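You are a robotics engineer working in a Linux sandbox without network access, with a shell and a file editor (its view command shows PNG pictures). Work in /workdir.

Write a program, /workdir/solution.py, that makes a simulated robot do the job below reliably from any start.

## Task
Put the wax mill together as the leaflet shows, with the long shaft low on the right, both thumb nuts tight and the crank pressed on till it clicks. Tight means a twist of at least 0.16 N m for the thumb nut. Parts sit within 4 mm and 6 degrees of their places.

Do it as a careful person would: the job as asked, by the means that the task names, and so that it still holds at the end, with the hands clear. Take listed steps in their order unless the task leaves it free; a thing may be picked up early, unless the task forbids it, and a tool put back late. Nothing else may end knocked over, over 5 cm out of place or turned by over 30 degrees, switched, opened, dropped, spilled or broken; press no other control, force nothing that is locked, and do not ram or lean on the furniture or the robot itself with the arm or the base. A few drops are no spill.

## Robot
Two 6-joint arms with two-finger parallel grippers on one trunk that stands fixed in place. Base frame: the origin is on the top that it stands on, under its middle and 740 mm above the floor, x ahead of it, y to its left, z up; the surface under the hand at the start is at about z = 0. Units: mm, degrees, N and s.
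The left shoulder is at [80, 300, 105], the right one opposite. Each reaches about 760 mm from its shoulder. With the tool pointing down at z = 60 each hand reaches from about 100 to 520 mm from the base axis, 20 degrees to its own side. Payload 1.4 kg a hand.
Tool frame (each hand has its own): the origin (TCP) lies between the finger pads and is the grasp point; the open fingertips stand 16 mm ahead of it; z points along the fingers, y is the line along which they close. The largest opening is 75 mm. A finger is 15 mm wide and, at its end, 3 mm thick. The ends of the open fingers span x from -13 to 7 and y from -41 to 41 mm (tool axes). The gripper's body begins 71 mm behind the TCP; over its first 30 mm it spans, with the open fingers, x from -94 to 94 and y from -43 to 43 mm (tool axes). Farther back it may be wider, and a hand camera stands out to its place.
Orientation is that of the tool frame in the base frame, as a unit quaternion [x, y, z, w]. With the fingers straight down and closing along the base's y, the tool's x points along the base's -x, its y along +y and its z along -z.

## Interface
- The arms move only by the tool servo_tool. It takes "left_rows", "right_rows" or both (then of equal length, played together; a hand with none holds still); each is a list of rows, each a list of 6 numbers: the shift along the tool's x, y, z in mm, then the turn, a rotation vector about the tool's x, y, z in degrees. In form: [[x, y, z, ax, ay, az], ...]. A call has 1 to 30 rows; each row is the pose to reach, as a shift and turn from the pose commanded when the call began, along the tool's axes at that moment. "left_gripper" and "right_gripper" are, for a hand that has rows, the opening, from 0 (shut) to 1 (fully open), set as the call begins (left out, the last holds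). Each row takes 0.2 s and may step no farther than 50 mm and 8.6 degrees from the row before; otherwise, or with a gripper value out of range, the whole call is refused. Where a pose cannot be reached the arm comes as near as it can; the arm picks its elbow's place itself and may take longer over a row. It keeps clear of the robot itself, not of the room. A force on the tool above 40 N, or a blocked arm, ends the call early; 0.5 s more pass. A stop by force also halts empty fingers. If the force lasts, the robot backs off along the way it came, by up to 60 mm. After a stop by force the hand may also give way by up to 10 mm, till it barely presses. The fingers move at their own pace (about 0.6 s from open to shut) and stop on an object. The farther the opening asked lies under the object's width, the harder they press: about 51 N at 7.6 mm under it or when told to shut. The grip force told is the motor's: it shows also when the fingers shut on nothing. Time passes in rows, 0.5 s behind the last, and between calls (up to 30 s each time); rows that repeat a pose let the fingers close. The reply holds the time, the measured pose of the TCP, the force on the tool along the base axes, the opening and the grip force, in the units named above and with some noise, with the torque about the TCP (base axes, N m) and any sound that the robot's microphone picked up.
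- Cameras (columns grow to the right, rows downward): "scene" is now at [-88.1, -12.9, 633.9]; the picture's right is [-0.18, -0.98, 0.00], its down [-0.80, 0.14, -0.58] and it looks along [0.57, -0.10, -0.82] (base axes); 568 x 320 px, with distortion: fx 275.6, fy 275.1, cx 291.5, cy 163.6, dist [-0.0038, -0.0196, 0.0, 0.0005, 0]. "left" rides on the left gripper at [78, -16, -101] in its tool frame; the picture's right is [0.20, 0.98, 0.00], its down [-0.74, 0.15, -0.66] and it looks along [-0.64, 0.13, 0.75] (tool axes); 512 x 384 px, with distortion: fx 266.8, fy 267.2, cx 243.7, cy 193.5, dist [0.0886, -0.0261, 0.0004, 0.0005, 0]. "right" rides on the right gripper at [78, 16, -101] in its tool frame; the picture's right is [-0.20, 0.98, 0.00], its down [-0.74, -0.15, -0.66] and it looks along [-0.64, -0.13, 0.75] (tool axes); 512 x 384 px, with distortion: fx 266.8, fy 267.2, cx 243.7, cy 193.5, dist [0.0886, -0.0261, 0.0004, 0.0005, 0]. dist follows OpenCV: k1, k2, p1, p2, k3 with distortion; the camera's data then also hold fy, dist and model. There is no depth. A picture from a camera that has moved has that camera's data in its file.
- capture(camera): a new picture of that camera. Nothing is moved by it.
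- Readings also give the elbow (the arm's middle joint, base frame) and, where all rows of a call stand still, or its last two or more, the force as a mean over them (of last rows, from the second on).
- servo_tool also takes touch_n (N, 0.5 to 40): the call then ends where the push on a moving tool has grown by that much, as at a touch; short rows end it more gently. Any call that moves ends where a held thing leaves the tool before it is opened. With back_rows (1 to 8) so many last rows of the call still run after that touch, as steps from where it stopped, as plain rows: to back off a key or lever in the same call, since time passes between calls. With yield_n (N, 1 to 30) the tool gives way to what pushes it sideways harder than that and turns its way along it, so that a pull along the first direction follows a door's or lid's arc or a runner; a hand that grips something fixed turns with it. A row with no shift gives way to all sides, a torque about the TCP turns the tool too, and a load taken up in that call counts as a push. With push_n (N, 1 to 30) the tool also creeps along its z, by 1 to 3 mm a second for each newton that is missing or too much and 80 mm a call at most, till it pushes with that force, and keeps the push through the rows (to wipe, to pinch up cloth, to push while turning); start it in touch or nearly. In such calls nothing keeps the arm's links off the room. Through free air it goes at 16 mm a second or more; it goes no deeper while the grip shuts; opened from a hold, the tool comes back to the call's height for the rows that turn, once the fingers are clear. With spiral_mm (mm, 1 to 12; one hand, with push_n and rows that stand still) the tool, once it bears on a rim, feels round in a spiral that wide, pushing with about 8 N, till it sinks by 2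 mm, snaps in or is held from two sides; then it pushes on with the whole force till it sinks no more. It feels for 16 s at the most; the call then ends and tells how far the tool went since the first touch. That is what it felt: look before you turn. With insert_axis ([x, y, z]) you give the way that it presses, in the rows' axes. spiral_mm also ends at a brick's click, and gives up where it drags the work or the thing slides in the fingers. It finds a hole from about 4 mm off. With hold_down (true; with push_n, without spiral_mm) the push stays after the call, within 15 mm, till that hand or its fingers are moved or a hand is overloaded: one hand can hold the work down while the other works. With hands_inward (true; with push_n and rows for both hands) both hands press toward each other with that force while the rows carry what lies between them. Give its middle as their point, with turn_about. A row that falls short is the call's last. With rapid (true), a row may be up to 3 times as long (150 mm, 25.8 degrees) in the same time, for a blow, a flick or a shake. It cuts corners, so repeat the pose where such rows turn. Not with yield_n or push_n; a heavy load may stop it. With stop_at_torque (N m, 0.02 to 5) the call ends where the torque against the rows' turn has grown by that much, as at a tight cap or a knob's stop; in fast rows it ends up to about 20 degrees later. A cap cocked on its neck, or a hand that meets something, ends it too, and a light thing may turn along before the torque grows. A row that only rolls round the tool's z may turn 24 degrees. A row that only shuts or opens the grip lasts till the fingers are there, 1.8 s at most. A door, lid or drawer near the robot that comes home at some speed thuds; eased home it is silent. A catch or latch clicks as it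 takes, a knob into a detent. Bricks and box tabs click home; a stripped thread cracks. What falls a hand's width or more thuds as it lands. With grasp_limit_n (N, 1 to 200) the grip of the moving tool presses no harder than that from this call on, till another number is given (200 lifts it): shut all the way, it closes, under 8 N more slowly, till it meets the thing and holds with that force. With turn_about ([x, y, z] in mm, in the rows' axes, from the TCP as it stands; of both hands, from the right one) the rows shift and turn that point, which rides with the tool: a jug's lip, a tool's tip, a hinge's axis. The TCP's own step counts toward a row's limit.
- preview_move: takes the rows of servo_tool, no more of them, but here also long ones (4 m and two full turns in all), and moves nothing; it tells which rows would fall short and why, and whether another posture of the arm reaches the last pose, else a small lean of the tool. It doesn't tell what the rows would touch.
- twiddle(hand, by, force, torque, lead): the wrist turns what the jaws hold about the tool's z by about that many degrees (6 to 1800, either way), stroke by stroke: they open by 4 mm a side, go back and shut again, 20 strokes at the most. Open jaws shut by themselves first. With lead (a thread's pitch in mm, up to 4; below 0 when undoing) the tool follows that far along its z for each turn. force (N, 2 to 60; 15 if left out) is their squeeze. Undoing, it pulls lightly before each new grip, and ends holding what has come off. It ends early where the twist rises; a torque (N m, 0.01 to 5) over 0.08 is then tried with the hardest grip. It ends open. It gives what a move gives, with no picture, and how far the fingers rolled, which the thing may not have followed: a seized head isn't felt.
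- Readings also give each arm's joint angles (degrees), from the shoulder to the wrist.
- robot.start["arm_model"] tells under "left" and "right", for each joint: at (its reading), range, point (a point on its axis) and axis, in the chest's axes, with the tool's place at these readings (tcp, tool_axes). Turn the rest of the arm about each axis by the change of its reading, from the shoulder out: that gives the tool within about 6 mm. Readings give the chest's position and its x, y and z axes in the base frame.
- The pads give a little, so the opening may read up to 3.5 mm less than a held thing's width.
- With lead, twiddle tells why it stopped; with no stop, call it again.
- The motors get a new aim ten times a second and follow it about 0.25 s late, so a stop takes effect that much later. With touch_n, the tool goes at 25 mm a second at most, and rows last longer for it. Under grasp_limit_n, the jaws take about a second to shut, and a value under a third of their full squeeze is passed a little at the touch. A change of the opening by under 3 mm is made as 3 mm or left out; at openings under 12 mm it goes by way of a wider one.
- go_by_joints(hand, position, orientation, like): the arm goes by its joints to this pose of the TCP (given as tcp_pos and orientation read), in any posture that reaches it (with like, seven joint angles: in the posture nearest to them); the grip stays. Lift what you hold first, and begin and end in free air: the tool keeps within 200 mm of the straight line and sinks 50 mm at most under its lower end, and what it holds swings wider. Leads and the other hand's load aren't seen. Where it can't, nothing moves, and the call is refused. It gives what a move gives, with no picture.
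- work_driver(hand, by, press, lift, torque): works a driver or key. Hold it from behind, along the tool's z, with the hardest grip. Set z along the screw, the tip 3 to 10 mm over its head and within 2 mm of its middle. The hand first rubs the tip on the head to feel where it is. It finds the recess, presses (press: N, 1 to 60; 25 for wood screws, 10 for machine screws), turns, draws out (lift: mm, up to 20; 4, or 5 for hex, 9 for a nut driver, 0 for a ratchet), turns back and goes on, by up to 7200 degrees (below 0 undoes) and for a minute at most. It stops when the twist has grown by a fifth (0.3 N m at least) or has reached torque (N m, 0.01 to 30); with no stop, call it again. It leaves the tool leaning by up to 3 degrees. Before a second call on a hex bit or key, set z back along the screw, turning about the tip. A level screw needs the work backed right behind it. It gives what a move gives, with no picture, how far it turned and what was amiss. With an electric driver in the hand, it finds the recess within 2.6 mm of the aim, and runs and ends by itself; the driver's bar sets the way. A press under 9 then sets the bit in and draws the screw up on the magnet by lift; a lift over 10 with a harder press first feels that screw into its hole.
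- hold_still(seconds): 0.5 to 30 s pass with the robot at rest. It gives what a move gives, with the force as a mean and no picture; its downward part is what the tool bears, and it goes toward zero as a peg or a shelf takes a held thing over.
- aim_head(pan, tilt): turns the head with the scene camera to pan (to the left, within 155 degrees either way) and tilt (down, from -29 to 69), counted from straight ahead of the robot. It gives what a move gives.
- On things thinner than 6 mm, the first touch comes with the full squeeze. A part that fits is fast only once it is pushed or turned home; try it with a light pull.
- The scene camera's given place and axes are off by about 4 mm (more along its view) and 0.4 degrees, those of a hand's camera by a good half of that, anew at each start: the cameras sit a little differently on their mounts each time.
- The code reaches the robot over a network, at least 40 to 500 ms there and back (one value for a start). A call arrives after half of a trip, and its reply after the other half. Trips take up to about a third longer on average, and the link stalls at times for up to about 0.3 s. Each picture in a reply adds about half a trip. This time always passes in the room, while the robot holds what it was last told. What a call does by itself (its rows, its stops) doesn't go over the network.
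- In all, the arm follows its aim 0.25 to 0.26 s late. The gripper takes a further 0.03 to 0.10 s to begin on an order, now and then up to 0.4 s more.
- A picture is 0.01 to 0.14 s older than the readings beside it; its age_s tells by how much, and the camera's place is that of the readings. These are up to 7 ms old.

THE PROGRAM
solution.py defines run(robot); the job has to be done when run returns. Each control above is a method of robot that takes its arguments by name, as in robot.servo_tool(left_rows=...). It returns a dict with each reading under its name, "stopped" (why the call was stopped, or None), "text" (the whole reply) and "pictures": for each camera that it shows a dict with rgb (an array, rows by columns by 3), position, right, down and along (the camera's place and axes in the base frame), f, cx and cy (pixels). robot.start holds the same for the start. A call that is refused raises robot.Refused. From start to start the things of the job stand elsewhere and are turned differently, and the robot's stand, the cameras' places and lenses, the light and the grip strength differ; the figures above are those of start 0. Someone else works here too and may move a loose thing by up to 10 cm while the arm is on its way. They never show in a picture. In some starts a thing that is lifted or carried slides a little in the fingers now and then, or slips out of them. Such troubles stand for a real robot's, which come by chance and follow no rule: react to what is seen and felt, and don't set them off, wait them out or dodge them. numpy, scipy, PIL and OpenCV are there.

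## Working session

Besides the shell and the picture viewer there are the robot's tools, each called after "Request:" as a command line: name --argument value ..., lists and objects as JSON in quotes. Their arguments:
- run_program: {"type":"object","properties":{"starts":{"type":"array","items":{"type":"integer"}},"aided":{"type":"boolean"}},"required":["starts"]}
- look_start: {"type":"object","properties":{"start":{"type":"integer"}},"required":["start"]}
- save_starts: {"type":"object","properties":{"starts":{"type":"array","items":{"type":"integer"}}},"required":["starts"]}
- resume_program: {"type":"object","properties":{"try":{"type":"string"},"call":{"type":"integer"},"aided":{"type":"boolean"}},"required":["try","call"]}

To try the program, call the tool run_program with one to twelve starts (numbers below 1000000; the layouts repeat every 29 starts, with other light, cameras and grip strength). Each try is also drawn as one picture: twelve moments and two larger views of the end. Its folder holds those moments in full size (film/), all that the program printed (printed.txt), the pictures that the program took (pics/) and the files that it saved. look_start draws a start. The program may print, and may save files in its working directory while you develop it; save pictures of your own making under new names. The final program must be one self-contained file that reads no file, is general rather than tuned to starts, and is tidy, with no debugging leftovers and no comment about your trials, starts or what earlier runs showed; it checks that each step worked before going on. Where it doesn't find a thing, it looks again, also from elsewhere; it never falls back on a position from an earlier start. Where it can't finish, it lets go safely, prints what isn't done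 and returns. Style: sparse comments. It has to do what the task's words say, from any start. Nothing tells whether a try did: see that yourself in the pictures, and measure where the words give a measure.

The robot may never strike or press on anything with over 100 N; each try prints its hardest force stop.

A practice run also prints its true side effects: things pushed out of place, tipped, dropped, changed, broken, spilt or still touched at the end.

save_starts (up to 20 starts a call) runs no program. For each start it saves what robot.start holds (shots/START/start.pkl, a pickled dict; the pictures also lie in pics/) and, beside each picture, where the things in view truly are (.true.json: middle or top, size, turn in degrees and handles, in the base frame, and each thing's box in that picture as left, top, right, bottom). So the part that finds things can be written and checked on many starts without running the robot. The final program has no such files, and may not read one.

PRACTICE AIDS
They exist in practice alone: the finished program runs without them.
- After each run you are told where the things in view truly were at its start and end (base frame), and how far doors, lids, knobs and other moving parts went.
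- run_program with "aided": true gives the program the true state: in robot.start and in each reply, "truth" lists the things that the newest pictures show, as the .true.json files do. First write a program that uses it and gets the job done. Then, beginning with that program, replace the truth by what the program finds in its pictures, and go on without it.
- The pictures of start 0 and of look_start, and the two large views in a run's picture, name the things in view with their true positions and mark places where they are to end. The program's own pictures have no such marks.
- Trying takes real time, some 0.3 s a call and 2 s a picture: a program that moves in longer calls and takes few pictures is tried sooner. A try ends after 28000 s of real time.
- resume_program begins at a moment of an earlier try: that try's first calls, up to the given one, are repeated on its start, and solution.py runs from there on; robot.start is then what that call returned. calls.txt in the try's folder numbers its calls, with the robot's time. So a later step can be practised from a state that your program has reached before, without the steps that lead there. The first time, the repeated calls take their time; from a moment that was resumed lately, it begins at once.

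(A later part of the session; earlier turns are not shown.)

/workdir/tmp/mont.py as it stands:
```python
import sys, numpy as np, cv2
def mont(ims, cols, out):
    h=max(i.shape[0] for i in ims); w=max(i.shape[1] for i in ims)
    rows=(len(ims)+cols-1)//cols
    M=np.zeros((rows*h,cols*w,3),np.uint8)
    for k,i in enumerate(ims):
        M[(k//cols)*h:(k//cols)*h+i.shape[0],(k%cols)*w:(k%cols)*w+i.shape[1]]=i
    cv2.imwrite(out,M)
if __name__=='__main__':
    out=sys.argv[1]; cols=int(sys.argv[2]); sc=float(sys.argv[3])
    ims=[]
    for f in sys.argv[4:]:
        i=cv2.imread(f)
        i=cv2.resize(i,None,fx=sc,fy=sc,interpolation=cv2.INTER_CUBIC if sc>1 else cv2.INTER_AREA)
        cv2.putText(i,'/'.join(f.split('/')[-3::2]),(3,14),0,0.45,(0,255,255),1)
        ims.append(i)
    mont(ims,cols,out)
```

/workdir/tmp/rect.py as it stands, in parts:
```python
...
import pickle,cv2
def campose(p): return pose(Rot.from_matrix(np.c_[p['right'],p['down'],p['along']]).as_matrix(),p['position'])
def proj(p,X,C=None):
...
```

View /workdir/tmp/a.png

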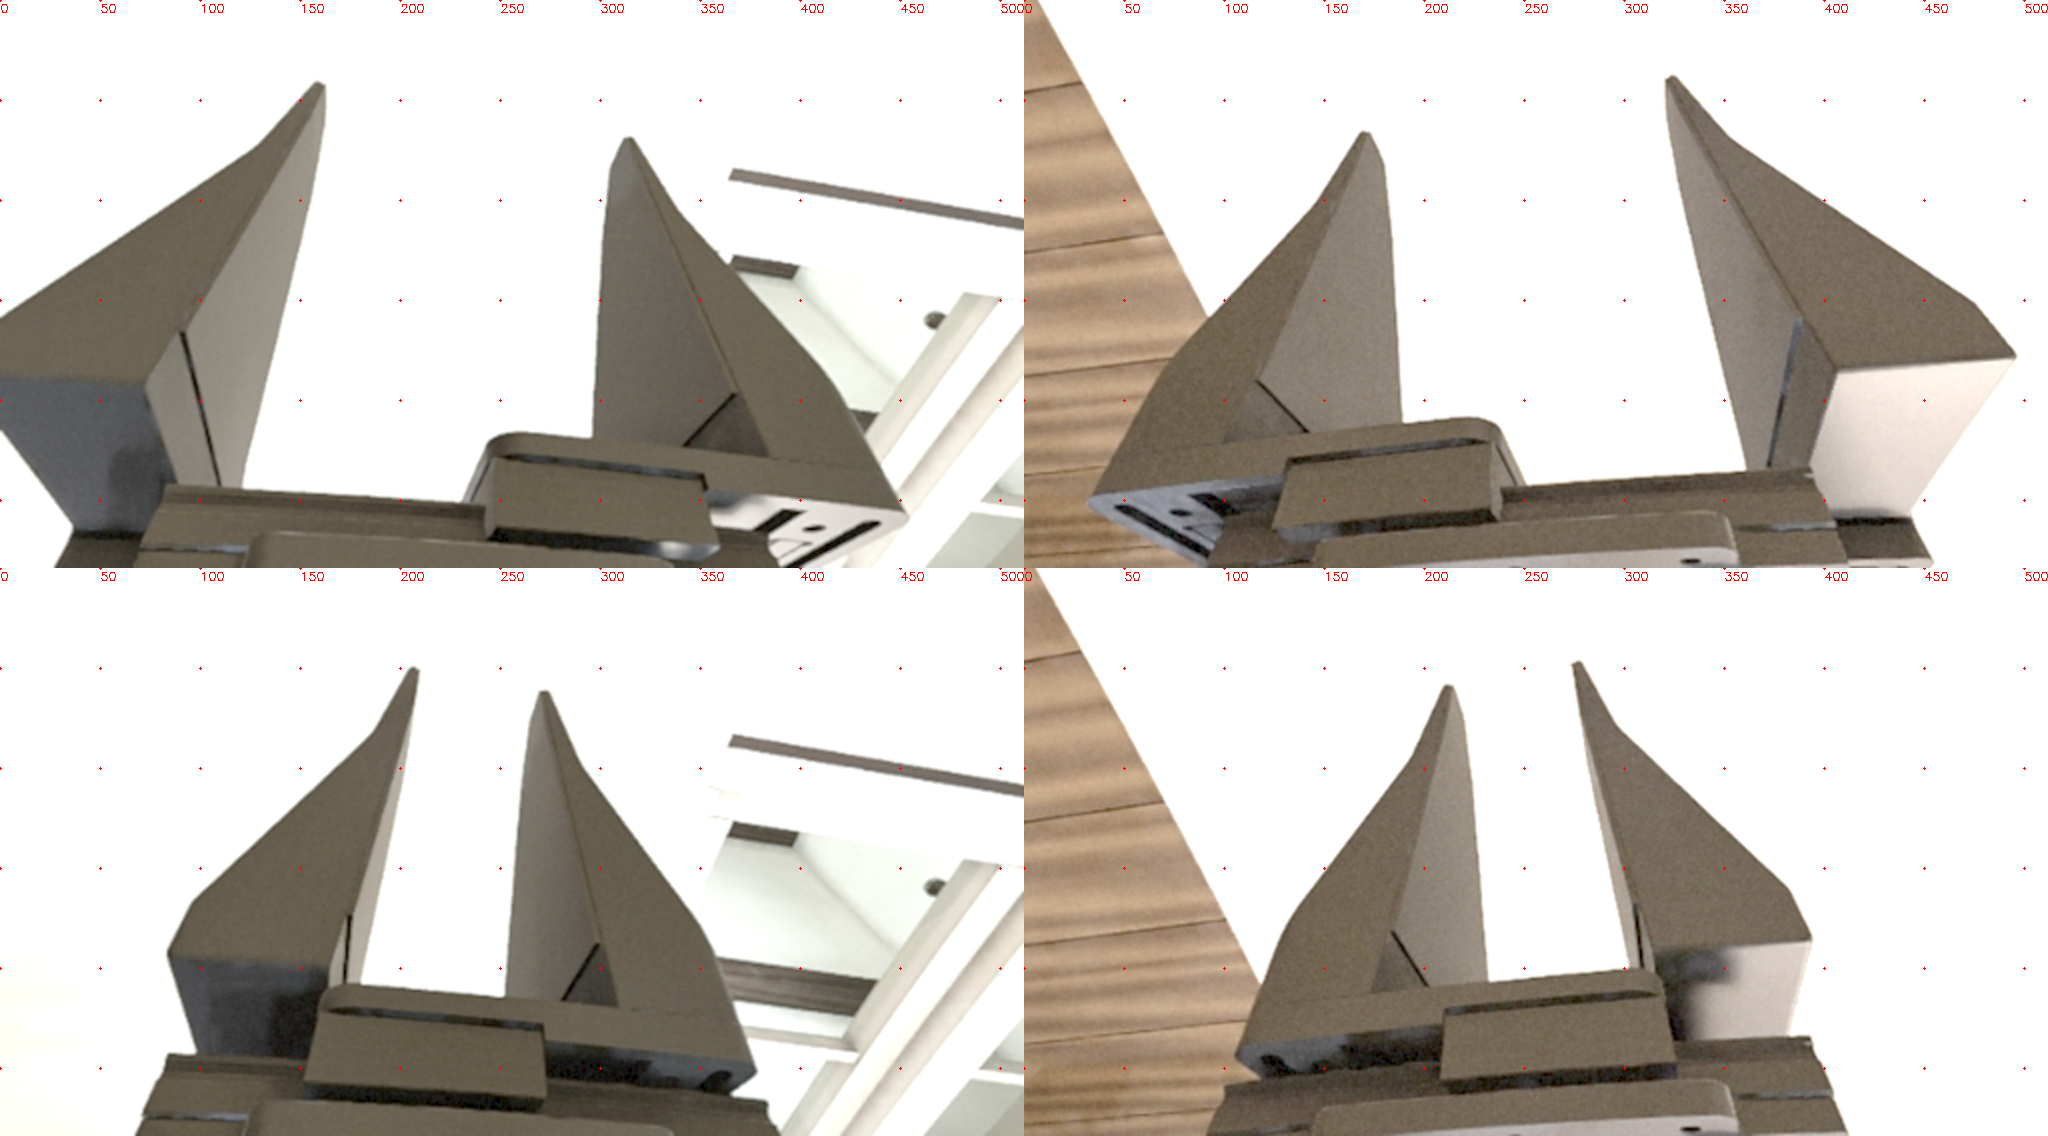

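```bash
cd /workdir; cat > tmp/t.py <<'E'
import sys; sys.path.insert(0,'tmp')
from rect import *
L=pickle.load(open('runs/007_start2/log.pkl','rb'))
def ray(h,u):
    p=L[6]['pic']; K=np.array([[p['f'],0,p['cx']],[0,p['fy'],p['cy']],[0,0,1]])
    x=cv2.undistortPoints(np.array([[u]],float),K,p['dist'])[0,0]
    s=1 if h=='left' else -1
    R=np.array([[s*.2029,-.7386,-.6428],[.9792,s*.153,s*.1334],[0,-.6565,.7543]])
    d=R@[x[0],x[1],1]; return np.array([78.2,-16*s,-100.3]),d/np.linalg.norm(d)
D={'left':{-1:dict(tip=[(324,86),(419,670)],knee=[(255,149),(372,735)],seam=[(181,333),(348,915)]),
1:dict(tip=[(625,139),(541,691)],tipo=[(633,138),(548,691)],far=[(611,167),(531,718)],knee=[(681,213),(581,763)],bend=[(829,375),(700,922)],seam=[(736,394),(599,944)],base=[(908,517),(757,1075)],slide=[(500,432),(335,983)])},
'right':{1:dict(tip=[(1666,80),(1573,663)],knee=[(1733,142),(1616,727)],seam=[(1802,319),(1636,904)],bend=[(1975,303),(1789,888)],base=[(2016,356),(1811,940)]),
-1:dict(tip=[(1370,133),(1453,686)],tipo=[(1362,132),(1446,685)],far=[(1384,162),(1463,714)],knee=[(1315,207),(1412,757)],bend=[(1173,359),(1298,906)],seam=[(1256,379),(1392,932)],base=[(1089,496),(1235,1054)])}}
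for h in D:
  for sg in D[h]:
    for n,uu in D[h][sg].items():
        rs=[]
        for (x,y),w in zip(uu,(75,30.1)):
            c,d=ray(h,((x%1024)/2-.25,(y%568)/2+100-.25)); rs.append((c-[0,sg*w/2,0],d))
        A=sum(np.eye(3)-np.outer(d,d) for c,d in rs); b=sum((np.eye(3)-np.outer(d,d))@c for c,d in rs)
        X=np.linalg.solve(A,b); c,d=rs[0]; print(h,sg,n,X.round(1),round(np.linalg.norm(np.cross(X-c,d)),1),'at x=7:',(c+d*(7-c[0])/d[0]).round(1))
for h,sg,uu in (('left',1,[(594,433),(598,300),(604,220)]),('left',-1,[(244,485),(290,280),(323,125)]),('right',-1,[(1402,421),(1394,300),(1389,220)]),('right',1,[(1745,468),(1700,270),(1668,110)])):
    for x,y in uu:
        c,d=ray(h,((x%1024)/2-.25,(y%568)/2+100-.25)); print(h,sg,(c+d*(sg*37.5-c[1])/d[1]).round(1))
E
python3 tmp/t.py
```

```text
left -1 tip [ 6.  -3.2 11.9] 0.1 at x=7: [ 7.  -2.8 10.2]
left -1 knee [  6.4 -10.1 -15.4] 0.0 at x=7: [  7.   -9.9 -16.1]
left -1 seam [  5.9  -6.9 -56. ] 0.1 at x=7: [  7.   -6.4 -56.8]
left 1 tip [ 5.7 -2.3 12.5] 0.2 at x=7: [ 7.  -3.3 10.2]
left 1 tipo [ 6.9 -0.9 11.5] 0.1 at x=7: [ 7.  -1.  11.2]
left 1 far [-3.5 -2.5 12.7] 0.5 at x=7: [ 7.  -9.3 -2.6]
left 1 knee [  8.    3.6 -16. ] 0.2 at x=7: [  7.    4.3 -15.2]
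left 1 bend [  7.8  18.9 -51.1] 0.2 at x=7: [  7.   19.6 -50.9]
left 1 seam [  6.5   1.3 -56.3] 0.0 at x=7: [  7.    0.9 -56.7]
left 1 base [  5.7  21.  -71.5] 0.5 at x=7: [  7.   19.9 -71.5]
left 1 slide [  5.3 -36.7 -65.7] 0.1 at x=7: [  7.  -37.1 -66.6]
right 1 tip [ 6.2  1.6 15.2] 0.2 at x=7: [ 7.   1.2 13.5]
right 1 knee [  8.2   8.  -14.6] 0.2 at x=7: [  7.    8.4 -13.5]
right 1 seam [  7.9   4.9 -55.1] 0.0 at x=7: [  7.    5.2 -54.4]
right 1 bend [  7.4  25.9 -54.6] 0.0 at x=7: [  7.   26.1 -54.4]
right 1 base [  7.6  25.4 -62.5] 0.0 at x=7: [  7.   25.9 -62.1]
right -1 tip [ 6.1  0.7 14.9] 0.1 at x=7: [ 7.   1.4 13.3]
right -1 tipo [ 7.5 -0.7 13.7] 0.1 at x=7: [ 7.  -1.1 14.5]
right -1 far [-3.5  0.8 15.1] 0.4 at x=7: [ 7.   7.7 -0.3]
right -1 knee [  7.2  -5.8 -12.8] 0.3 at x=7: [  7.   -5.9 -12.9]
right -1 bend [  7.8 -20.3 -48.1] 0.3 at x=7: [  7.  -21.  -47.8]
right -1 seam [  8.   -2.5 -54.8] 0.2 at x=7: [  7.   -3.4 -53.9]
right -1 base [  5.8 -23.4 -68.8] 0.5 at x=7: [  7.  -22.3 -68.8]
left 1 [-49.2  37.5 -37.8]
left 1 [-32.3  37.5 -10. ]
left 1 [-18.9  37.5   7.5]
left -1 [-33.9 -37.5 -60.4]
left -1 [-13.  -37.5 -30.9]
left -1 [  6.  -37.5  -3.5]
right -1 [-45.5 -37.5 -36.6]
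right -1 [-27.7 -37.5 -13.4]
right -1 [-15.2 -37.5   3.8]
right 1 [-39.   37.5 -55.5]
right 1 [-18.3  37.5 -23.9]
right 1 [ 3.9 37.5  5.5]
```

```bash
cd /workdir; mkdir -p src; cat > src/a_geom.py <<'E'
"""Assembles the wax mill with two arms, guided by model edges fitted to the camera pictures."""
import itertools

import cv2
import numpy as np
from scipy import ndimage
from scipy.spatial import ConvexHull
from scipy.spatial.transform import Rotation

HANDS = ("left", "right")
EX, EY, EZ = np.eye(3)
inv, norm = np.linalg.inv, np.linalg.norm


# ---------------------------------------------------------------- geometry

def skew(v):
    return np.array([[0, -v[2], v[1]], [v[2], 0, -v[0]], [-v[1], v[0], 0.0]])


def rot(v):
    """Rotation matrix of a rotation vector in degrees."""
    v = np.radians(v)
    a = np.sqrt(v @ v)
    if a < 1e-12:
        return np.eye(3)
    k = skew(v / a)
    return np.eye(3) + np.sin(a) * k + (1 - np.cos(a)) * k @ k


def rotvec(R):
    return np.degrees(cv2.Rodrigues(np.ascontiguousarray(R[:3, :3]))[0].ravel())


def pose(p=(0, 0, 0), R=None):
    T = np.eye(4)
    T[:3, 3] = p
    if R is not None:
        T[:3, :3] = R
    return T


def flat(x, y, z=0.0, yaw=0.0):
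    return pose((x, y, z), rot(EZ * yaw))


def twist(d):
    return pose(d[:3], rot(np.asarray(d[3:], float)))


def untwist(T):
    return np.r_[T[:3, 3], rotvec(T)]


def apply(T, X):
    return np.asarray(X, float) @ T[:3, :3].T + T[:3, 3]


def shifted(T, v):
    return pose(v) @ T


def turned(T, v, about):
    R = rot(np.asarray(v, float))
    return pose(about - R @ about, R) @ T


def adjoint(T):
    """Carries a small motion (mm, degrees) given in frame T over to T's parent."""
    R = T[:3, :3]
    return np.block([[R, skew(T[:3, 3]) @ R * np.pi / 180], [np.zeros((3, 3)), R]])


def spread(sigmas, T=np.eye(4)):
    A = adjoint(T)
    return A @ np.diag(np.square(sigmas, dtype=float)) @ A.T


def yaw_of(T):
    return np.degrees(np.arctan2(T[1, 0], T[0, 0]))


def wrap(a, period=360.0):
    return (a + period / 2) % period - period / 2


def tool_axes(yaw, pitch=0.0, roll=0.0):
    """Fingers down, leaning by pitch toward the heading yaw, the camera trailing."""
    return rot(EZ * yaw) @ rot(-EY * pitch) @ rot(EX * roll) @ np.diag([-1.0, 1, -1])


def between(A, B, t):
    return pose(A[:3, 3] + t * (B[:3, 3] - A[:3, 3]), rot(t * rotvec(B @ inv(A))) @ A[:3, :3])
E
cat > src/b_shape.py <<'E'
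from a_geom import *


# ---------------------------------------------------------------- shapes

def box(x, y, z):
    return np.array(list(itertools.product(x, y, z)), float)


def prism(outline, span, axis):
    """An outline in the two other axes, drawn out along one axis."""
    return np.array([np.insert(np.array(p, float), axis, s) for s in span for p in outline])


def lathe(profile, axis, at=(0, 0, 0), n=24):
    """Rings (radius, place on the axis) turned about an axis."""
    a = np.arange(n) * 2 * np.pi / n
    return np.vstack([prism(np.c_[r * np.cos(a), r * np.sin(a)], [s], axis) for r, s in profile]) + at


def mirrored(V, axis):
    return V * (1 - 2 * np.eye(3)[axis])


class Shape:
    """A union of convex pieces (material, corners), with drawn rings (material, corners, normal)."""

    def __init__(self, pieces, rings=()):
        self.pieces = pieces
        planes, first, material, group, edges, corners = [], [], [], [], [], []
        for name, V in pieces:
            hull = ConvexHull(V)
            eq = hull.equations
            same = np.abs((eq[:, None] - eq[None]) * [30, 30, 30, 1]).max(2) < 0.02
            keep, face = np.unique(same.argmax(1), return_inverse=True)
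            n0, v0 = len(planes), len(corners)
            smooth = np.arange(len(keep))
            for i, (tri, near) in enumerate(zip(hull.simplices, hull.neighbors)):
                for k, j in enumerate(near):
                    if face[i] < face[j]:
                        sharp = eq[i, :3] @ eq[j, :3] < 0.94
                        edges.append((*(np.delete(tri, k) + v0), face[i] + n0, face[j] + n0, sharp))
                        if not sharp:
                            smooth[smooth == smooth[face[j]]] = smooth[face[i]]
            first.append(n0)
            planes += list(eq[keep])
            group += list(smooth + n0)
            material += [name] * len(keep)
            corners += list(V)
        self.solid = len(planes)
        for name, V, n in rings:
            v0, f = len(corners), len(planes)
            edges += [(v0 + k, v0 + (k + 1) % len(V), f, f, 2) for k in range(len(V))]
            planes.append(np.r_[n, -np.dot(n, V[0])])
            material.append(name)
            corners += list(V)
        self.planes, self.first, self.group = np.array(planes), np.array(first), np.array(group)
        self.material, self.edges, self.corners = np.array(material), np.array(edges, int), np.array(corners)
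        self.low, self.high = self.corners.min(0), self.corners.max(0)
        self.spans = list(zip(first, first[1:] + [self.solid]))
        self.boxes = np.array([[V.min(0), V.max(0)] for _, V in pieces])

    def cast(self, origin, D):
        """Distance along each ray to the first face that it meets, and that face."""
        depth, face = np.full(len(D), np.inf), np.full(len(D), -1)
        D = np.where(np.abs(D) < 1e-9, 1e-9, D)
        for (a, b), bounds in zip(self.spans, self.boxes):
            t = (bounds - origin)[:, None] / D
            rays = np.flatnonzero(t.min(0).max(1) <= t.max(0).min(1))
            if not len(rays):
                continue
            P = self.planes[a:b]
            slope = D[rays] @ P[:, :3].T
            t = -(P[:, :3] @ origin + P[:, 3]) / np.where(slope == 0, 1e-12, slope)
            entry = np.where(slope < 0, t, -np.inf)
            t0 = entry.max(1)
            hit = (t0 < np.where(slope >= 0, t, np.inf).min(1)) & (t0 > 0) & (t0 < depth[rays])
            depth[rays[hit]], face[rays[hit]] = t0[hit], a + entry[hit].argmax(1)
        return depth, face

    def distance(self, X, within=40.0):
        """A lower bound of each point's distance from the shape, negative inside it."""
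        d = np.full(len(X), within)
        close = np.flatnonzero(((X > self.low - within) & (X < self.high + within)).all(1))
        if len(close):
            P = self.planes[:self.solid]
            faces = np.maximum.reduceat(P[:, :3] @ X[close].T + P[:, 3:], self.first)
            d[close] = np.minimum(faces.min(0), within)
        return d

    def skin(self, step):
        """Points spread over the surface."""
        X = []
        for _, V in self.pieces:
            for a, b, c in V[ConvexHull(V).simplices]:
                n = int(max(norm(b - a), norm(c - a), norm(c - b)) / step * 1.5) + 1
                X += [a + (b - a) * i / n + (c - a) * j / n for i in range(n + 1) for j in range(n + 1 - i)]
        X = np.array(X)
        X = X[np.argsort(-norm(X - X.mean(0), axis=1))]
        return X[np.unique(np.round(X / step), axis=0, return_index=True)[1]]
E
cat > src/d_vision.py <<'E'
from c_parts import *


# ---------------------------------------------------------------- pictures

class View:
    """One picture with its lens; poses given to it are in the camera's frame."""

    def __init__(self, picture):
        self.rgb = np.asarray(picture["rgb"], np.float32)
        self.size = np.array(self.rgb.shape[1::-1])
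        self.f = np.array([picture["f"], picture.get("fy", picture["f"])])
        self.centre = np.array([picture["cx"], picture["cy"]])
        self.dist = np.array(picture.get("dist", np.zeros(5)), float)
        axes = np.c_[picture["right"], picture["down"], picture["along"]]
        self.pose = pose(picture["position"], Rotation.from_matrix(axes).as_matrix())
        self.tone = cv2.GaussianBlur(np.sqrt(self.rgb + 6) * 16, (0, 0), 0.6)

    def project(self, X):
        xy = X[..., :2] / np.maximum(X[..., 2:], 1.0)
        r = np.minimum((xy ** 2).sum(-1, keepdims=True), 2.2)
        k1, k2, p1, p2, k3 = self.dist
        cross = 2 * xy[..., :1] * xy[..., 1:]
        xy = xy * (1 + r * (k1 + r * (k2 + r * k3))) + cross * [p1, p2] + (r + 2 * xy ** 2) * [p2, p1]
        return xy * self.f + self.centre

    def rays(self, uv):
        K = np.array([[self.f[0], 0, self.centre[0]], [0, self.f[1], self.centre[1]], [0, 0, 1]])
        xy = cv2.undistortPoints(np.asarray(uv, float).reshape(-1, 1, 2), K, self.dist)[:, 0]
        return np.c_[xy, np.ones(len(xy))]

    def inside(self, uv, margin=0):
        return ((uv >= margin) & (uv <= self.size - 1 - margin)).all(-1)

    def mask(self, bodies):
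        M = np.zeros(self.rgb.shape[:2], np.uint8)
        for shape, T in bodies:
            for _, V in shape.pieces:
                X = apply(T, V)
                if X[:, 2].min() > 5:
                    uv = np.clip(self.project(X), -2000, 2000)
                    cv2.fillConvexPoly(M, cv2.convexHull(np.int32(np.round(uv * 8))), 1, shift=3)
        return M

    @staticmethod
    def cast(bodies, D):
        """Depth, surface number, material and plane of what each ray meets first."""
        depth, surface = np.full(len(D), np.inf), np.full(len(D), -1)
        material, plane = np.full(len(D), "", "U8"), np.zeros((len(D), 4))
        for k, (shape, T) in enumerate(bodies):
            t, face = shape.cast(inv(T)[:3, 3], D @ T[:3, :3])
            hit = t < depth
            face = face[hit]
            depth[hit], surface[hit] = t[hit], shape.group[face] + 1000 * k
            material[hit], plane[hit] = shape.material[face], shape.planes[face] @ inv(T)
        return depth, surface, material, plane

    def outline(self, shape, T, others=(), step=4.0, skip=()):
        """Points on the shape's visible edges, with the materials on both sides of each."""
        i, j, f, g, sharp = shape.edges.T
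        front = shape.planes @ inv(T)[:, 3] > 0
        C = apply(T, shape.corners)
        use = (front[f] != front[g]) | (front[f] & (sharp > 0))
        use = np.flatnonzero(use & (np.minimum(C[i, 2], C[j, 2]) > 10) & ~np.isin(shape.material[f], skip))
        length = np.minimum(norm(self.project(C[i[use]]) - self.project(C[j[use]]), axis=1), 600)
        count = np.diff(np.r_[0, np.floor(np.cumsum(length) / step)]).astype(int)
        edge = np.repeat(use, count)
        t = np.concatenate([(np.arange(n) + 0.5) / max(n, 1) for n in count] + [[]])[:, None]
        X = C[i[edge]] * (1 - t) + C[j[edge]] * t
        uv = self.project(X)
        n = (self.project(X + 0.01 * (C[j[edge]] - C[i[edge]])) - uv)[:, ::-1] * [1, -1]
        n /= norm(n, axis=1, keepdims=True) + 1e-12
        ok = self.inside(uv, 4)
        edge, t, X, uv, n = edge[ok], t[ok], X[ok], uv[ok], n[ok]
        if not len(X):
            return None
        D = X / X[:, 2:]
        side = np.c_[n / self.f, np.zeros(len(n))]
        rays = np.vstack([D + s * side for s in (0, -0.4, 0.4, -2.2, 2.2)])
        depth, surface, material, plane = (a.reshape(5, len(X), *a.shape[1:])
                                           for a in self.cast([(shape, T), *others], rays))
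        ring = sharp[edge] == 2
        own = (surface[1:3] >= 0) & (surface[1:3] < 1000)
        crease = (plane[1, :, :3] * plane[2, :, :3]).sum(1) < 0.95
        differ = crease | (np.abs(plane[1, :, 3] - plane[2, :, 3]) > 8) | (material[1] != material[2])
        ok = (depth[0] > X[:, 2] - 0.7) & own.any(0) & (differ | ring)
        ok &= (depth[1:3].min(0) > X[:, 2] - 6) & (np.abs(depth[1:3] - X[:, 2]).min(0) < 8)
        ok &= (material[1] == material[3]) & (material[2] == material[4])
        lone = (surface[1] == surface[3]) & (surface[2] == surface[4])
        ok &= lone | (material[1] != material[2])
        if ok.sum() < 6:
            return None
        return dict(X=apply(inv(T), X[ok]), uv=uv[ok], n=n[ok], sides=material[1:3, ok], edge=edge[ok], t=t[ok],
                    weight=np.where(lone[ok], 1.0, 0.4))

    def sample(self, image, uv):
        uv = uv.astype(np.float32)
        return cv2.remap(image, uv[..., 0], uv[..., 1], cv2.INTER_LINEAR, borderMode=cv2.BORDER_REPLICATE)

    def strength(self, e, reach):
        """How much each place across each edge point looks like that edge, in half pixel steps."""
        s = np.arange(-2 * reach - 1, 2 * reach + 2) / 2
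        line = e["uv"][:, None] + s[:, None] * e["n"][:, None]
        along = e["n"][:, None, ::-1] * [1, -1]
        tone = sum(self.sample(self.tone, line + k * along) for k in (-1.2, 0, 1.2)) / 3
        step = tone[:, 2:] - tone[:, :-2]
        grey = step.mean(2, keepdims=True)
        return np.sqrt(grey[..., 0] ** 2 + 2 * ((step - grey) ** 2).sum(2))

    def slopes(self, e, T):
        """Pixels that each edge point moves across its edge for a small motion of the shape."""
        X = apply(T, e["X"])
        g = np.stack([((self.project(X + 0.01 * a) - self.project(X)) * e["n"]).sum(1) for a in T[:3, :3].T], 1) * 100
        return np.c_[g, np.cross(e["X"], g) * np.pi / 180]
E
cat > dev/par.py <<'E'
import sys; sys.path.insert(0,'/workdir/src')
from b_shape import *
def frame(p):
    g=type('P',(),p); P=[]
    P.append(('green',np.vstack([box((-g.bx,g.bx),(-g.by,g.by),(0,g.bz-1.5)),box((-g.bx+1.5,g.bx-1.5),(-g.by+1.5,g.by-1.5),(g.bz,))])))
    side=[prism([(-g.cx0,g.bz),(g.cx0,g.bz),(g.cx1,g.sz),(-g.cx1,g.sz)],(g.yi,g.yo),1)]
    prong=np.vstack([box((g.sx,g.cx1),(g.yi,g.yo),(g.sz,g.tz-g.chz)),box((g.sx+g.chx,g.cx1-g.chx2),(g.yi+g.chy,g.yo-g.chy),(g.tz,))])
    side+=[prong,mirrored(prong,0),prism([(-g.cx1,g.kz),(-g.kx,g.kz2),(-g.kx,g.kz3),(-g.cx1,g.kz4)],(g.kyi,g.kyo),1)]
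    P+=[('green',V) for V in side]+[('green',mirrored(V,1)) for V in side]
    for s in(1,-1):
        P.append(('green',prism([(s*g.rx0,g.bz),(s*g.rx1,g.bz),(s*g.rx1,g.rz),(s*(g.rx0+1.5),g.rz)],(-g.ry,g.ry),1)))
        P.append(('steel',lathe([(g.ur,g.tz),(g.ur,g.uz)],2,(s*g.ux,s*g.uy,0))))
        P.append(('steel',lathe([(g.pr,g.kz2),(g.pr,g.pz-6),(1.2,g.pz)],2,(-g.px,s*g.py,0))))
    return P,[]
FRAME=dict(bx=65,by=98,bz=12,cx0=52,cx1=38,sz=92,yi=62,yo=82,sx=8,tz=168,chz=3,chx=3,chx2=3,chy=3,kz=106,kx=92,kz2=104,kz3=98,kz4=80,kyi=63,kyo=81,rx0=30,rx1=35,rz=17,ry=35,ur=4,uz=190,ux=24,uy=72,pr=3.2,pz=118,px=70,py=72)
def finger(p):
    g=type('P',(),p)
    P=[np.array([(g.x0,0,g.zt),(g.x0,g.tt,g.zt),(g.xt,0,g.zt),(g.xt,g.tt,g.zt),(g.x0,g.k*(g.zt-g.zk),g.zk),(g.x0,g.tk,g.zk),(g.xk,g.k*(g.zt-g.zk),g.zk),(g.xk,g.tk,g.zk)]),
       np.array([(g.x0,g.k*(g.zt-g.zk),g.zk),(g.x0,g.tk,g.zk),(g.xk,g.k*(g.zt-g.zk),g.zk),(g.xk,g.tk,g.zk),(g.x0,g.k*(g.zt-g.zb),g.zb),(g.x0,g.tb,g.zb),(g.xb,g.k*(g.zt-g.zb),g.zb),(g.xb,g.tb,g.zb)])]
    return [('finger',V) for V in P],[]
FINGER=dict(x0=7,zt=15,tt=2.2,xt=-3.5,zk=-13,tk=6.6,xk=-29,k=0.05,zb=-49,tb=23,xb=-62)
E
cat > src/c_parts.py <<'E'
from b_shape import *
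def _f():
    P=[np.array([(x,y,z) for z,xs,ys in L for x in xs for y in ys],float) for L in (((16,(7.5,-4),(-.5,2.7)),(-13,(7.5,-30),(1,7.5))),((-13,(7.5,-30),(1,7.5)),(-49,(7.5,-63),(2.5,24))),((-49,(7.5,-63),(2.5,24)),(-58,(7.5,-100),(3,25)),(-70,(7.5,-100),(3,25))))]
    return Shape([('finger',V) for V in P]),Shape([('finger',mirrored(V,1)) for V in P])
FINGERS=_f()
PALM=Shape([('finger',box((-94,9),(-43,43),(-100,-64)))])
def fingers(w): return [(FINGERS[0],pose((0,w/2,0))),(FINGERS[1],pose((0,-w/2,0))),(PALM,np.eye(4))]
E
cat > dev/dims.py <<'E'
import sys; sys.path.insert(0,'/workdir/src'); sys.path.insert(0,'/workdir/dev'); sys.path.insert(0,'/workdir/tmp')
from d_vision import *
from mont import mont
import pickle
np.set_printoptions(linewidth=200,suppress=True,precision=2)
def toolp(last,h): return pose(last[h+'_tcp_pos'],Rotation.from_quat(last[h+'_orientation']).as_matrix())
def occl(e,v):
    if e['cam']=='scene': return []
    C=inv(v.pose)@toolp(e['last'],e['cam']); return [(s,C@T) for s,T in fingers(e['last'][e['cam']+'_opening'])]
def peaks(S,reach,pred,sig):
    s=np.arange(-2*reach,2*reach+1)/2
    pk=np.zeros_like(S,bool); pk[:,1:-1]=(S[:,1:-1]>=S[:,:-2])&(S[:,1:-1]>S[:,2:])
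    sc=np.where(pk,np.minimum(S,15)*np.exp(-.5*((s-pred[:,None])/sig)**2/2),0)
    k=np.clip(sc.argmax(1),1,len(s)-2); i=np.arange(len(S)); a,b,c=S[i,k-1],S[i,k],S[i,k+1]
    off=s[k]+np.clip(.25*(a-c)/np.minimum(a-2*b+c,-1e-6),-.25,.25)
    return off,np.where(sc.max(1)>0,b**2/(b**2+25),0)
def align(v,shape,T,oc,reach=24):
    e=v.outline(shape,T,oc)
    if e is None: return T
    S=np.minimum(v.strength(e,int(reach*1.5)),15); S=ndimage.maximum_filter1d(S,5,axis=1); best=(-1,)
    c=e['uv'].mean(0); arm=((e['uv']-c)[:,::-1]*[-1,1]*e['n']).sum(1); rad=((e['uv']-c)*e['n']).sum(1)
    g=np.array(list(itertools.product(np.arange(-reach,reach+1,1.5),np.arange(-reach,reach+1,1.5),np.radians([-3,-1.5,0,1.5,3]),[-.03,0,.03])))
    k=np.clip(np.round((g@np.c_[e['n'],arm,rad].T+int(reach*1.5))*2).astype(int),0,S.shape[1]-1)
    sc=S[np.arange(len(S)),k].mean(1); du=g[sc.argmax()]
    J=v.slopes(e,T); d=np.linalg.solve(J.T@J+np.diag([.1,.1,.1,1,1,1]),J.T@(np.c_[e['n'],arm,rad]@du))
    return T@twist(d)
def bundle(make,p,views,fixed=(),sched=((6,3),(5,2),(4,1.5),(3,1),(3,.7),(2,.5),(2,.5)),psig=2.,tsig=(20,20,20,6,6,6),free=True):
    p0=dict(p); names=[k for k in p if k not in fixed] if free else []; m=len(names)
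    for reach,sig in sched:
        shape=Shape(*make(p)); dV=[]
        for k in names:
            P,R=make({**p,k:p[k]+.01}); dV.append((np.vstack([x[1] for x in P]+[x[1] for x in R])-shape.corners)*100)
        n=m+6*len(views); rows=[]
        for a,w in enumerate(views):
            v=w['v']; e=v.outline(shape,w['T'],w['oc'],3); w['e']=e
            if e is None: continue
            Jp=v.slopes(e,w['T']); J=np.zeros((len(Jp),n)); J[:,m+6*a:m+6*a+6]=Jp
            i,j=shape.edges[e['edge'],:2].T
            for b in range(m): J[:,b]=((dV[b][i]*(1-e['t'])+dV[b][j]*e['t'])*Jp[:,:3]).sum(1)
            rows.append((J,v.strength(e,reach),e['weight']))
        J=np.vstack([r[0] for r in rows]); S=np.vstack([r[1] for r in rows]); W=np.concatenate([r[2] for r in rows]); d=np.zeros(n)
        pri=np.r_[np.full(m,1/psig**2),np.tile(1/np.square(tsig),len(views))]*4
        x0=np.r_[[p0[k]-p[k] for k in names],np.zeros(n-m)]
        for it in range(5):
            off,q=peaks(S,reach,J@d,sig); r=off-J@d; w_=W*q/(1+(r/sig)**2)**2/max(sig,.5)**2
            H=(J.T*w_)@J+np.diag(pri); d=np.linalg.solve(H,(J.T*w_)@off+pri*x0)
        for b,k in enumerate(names): p[k]+=d[b]
        for a,w in enumerate(views): w['T']=w['T']@twist(d[m+6*a:m+6*a+6])
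    sd=np.sqrt(np.diag(inv(H)))*2
    print('inliers %.2f  mad %.2f'%((q*(np.abs(r)<1)).sum()/q.sum(),np.median(np.abs(r[q>.5]))),' '.join('%s=%.1f(%.1f)'%(k,p[k],sd[b]) for b,k in enumerate(names)))
    return Shape(*make(p))
def draw(v,es,sc=2,crop=None,flip=True):
    im=(255*(v.rgb[:,:,::-1]/255)**.7).astype(np.uint8); im=cv2.resize(im,None,fx=sc,fy=sc,interpolation=cv2.INTER_CUBIC)
    for e,col in zip(es,[(255,0,255),(255,255,0),(0,255,255),(255,0,0)]*3):
        if e is None: continue
        for u in e['uv']:
            x,y=np.round((u+.5)*sc-.5).astype(int); im[y,x]=col
            if sc>1.5: im[y:y+2,x:x+1]=col
    if crop is not None:
        c=np.clip(es[0]['uv'].mean(0)-np.array(crop)/2,0,v.size-crop) if es[0] is not None else np.zeros(2); x,y=(c*sc).astype(int); im=im[y:y+int(crop[1]*sc),x:x+int(crop[0]*sc)]
    return im[::-1,::-1].copy() if flip else im
E
cat > tmp/t.py <<'E'
import sys; sys.path.insert(0,'dev')
from dims import *
from par import *
import time
L=pickle.load(open('runs/005_start2/log.pkl','rb')); p=dict(FRAME); sh=Shape(*frame(p)); V=[]
t=time.time()
for e in L:
    v=View(e['pic']); oc=occl(e,v); T=inv(v.pose)@flat(348,48); T=align(v,sh,T,oc); V.append(dict(v=v,T=T,oc=oc))
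print(time.time()-t)
bundle(frame,p,V,free=False,sched=((10,5),(8,4),(6,3)))
bundle(frame,p,V,fixed=['uy'])
bundle(frame,p,V,fixed=['uy'])
print(time.time()-t)
for w in V: print(untwist(w['v'].pose@w['T']))
pickle.dump((p,[w['T'] for w in V]),open('tmp/frame.pkl','wb'))
mont([draw(V[i]['v'],[V[i]['e']],2.3,(280,280)) for i in (0,8,19,17,9,12)],3,'tmp/a.png')
E
python3 tmp/t.py
```

```text
2.3073925971984863
inliers 0.50  mad 0.99 
inliers 0.93  mad 0.24 bx=61.9(0.1) by=100.6(0.2) bz=11.9(0.1) cx0=52.7(0.1) cx1=40.5(0.1) sz=84.2(0.2) yi=63.2(0.1) yo=81.3(0.1) sx=8.5(0.0) tz=168.3(0.3) chz=4.5(0.1) chx=3.3(0.2) chx2=3.0(0.2) chy=3.1(0.1) kz=104.3(0.2) kx=89.4(0.2) kz2=104.3(0.2) kz3=97.3(0.2) kz4=71.8(0.2) kyi=65.2(0.1) kyo=79.3(0.1) rx0=32.7(0.1) rx1=34.4(0.1) rz=14.3(0.2) ry=35.0(0.7) ur=3.5(0.1) uz=191.2(0.4) ux=24.3(0.1) pr=2.9(0.1) pz=119.7(0.3) px=68.4(0.1) py=72.0(0.1)
inliers 0.95  mad 0.20 bx=60.2(0.1) by=100.9(0.2) bz=10.9(0.1) cx0=52.8(0.1) cx1=40.6(0.1) sz=82.6(0.2) yi=63.3(0.1) yo=81.5(0.1) sx=8.5(0.0) tz=166.8(0.3) chz=4.5(0.1) chx=3.4(0.2) chx2=3.0(0.2) chy=3.1(0.1) kz=102.8(0.2) kx=89.5(0.2) kz2=102.8(0.2) kz3=95.8(0.2) kz4=70.3(0.2) kyi=65.3(0.1) kyo=79.5(0.1) rx0=31.0(0.2) rx1=33.9(0.2) rz=13.2(0.2) ry=35.2(0.6) ur=3.4(0.1) uz=189.8(0.3) ux=24.2(0.1) pr=3.1(0.1) pz=118.4(0.3) px=68.2(0.1) py=72.4(0.1)
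12.702686548233032
[345.95  65.66   0.27   1.73   0.35   1.12]
[344.98  63.67  -3.7    1.47   0.96   0.88]
[344.11  60.12  -6.02   1.2    1.42   0.57]
[344.81  57.14  -6.92   0.9    1.68   0.26]
[345.62  62.77   0.69   1.12   0.6    1.26]
[346.24  63.72   7.01   1.48  -0.58   1.64]
[347.33  62.97   6.93   2.14  -0.91   1.36]
[346.59  65.79   2.74   2.16  -0.09   0.98]
[344.79  66.58   0.98   1.95   0.1    1.16]
[347.68  62.57   7.13   2.16  -0.98   1.3 ]
[345.51  45.92  -1.18  -4.15   0.01  -0.25]
[351.    39.31   0.68  -0.87  -0.56  -0.49]
[352.32  39.2   -0.17  -0.82  -0.5   -0.48]
[352.44  40.91   0.55  -0.91  -0.41  -0.42]
[351.69  42.76   0.42  -0.82  -0.22  -0.13]
[351.28  41.91   3.63  -0.88  -0.52   0.03]
[350.18  42.64   3.24  -0.62  -0.91  -0.28]
[348.54  44.69   0.93  -0.59  -0.82  -0.2 ]
[348.51  42.23  -0.11  -0.65  -0.55  -0.46]
[349.62  40.48  -0.43  -0.71  -0.6   -0.45]
[347.82  44.21   1.13  -0.58  -0.81  -0.41]
[346.24  46.27   0.91  -0.55  -0.69  -0.18]
```

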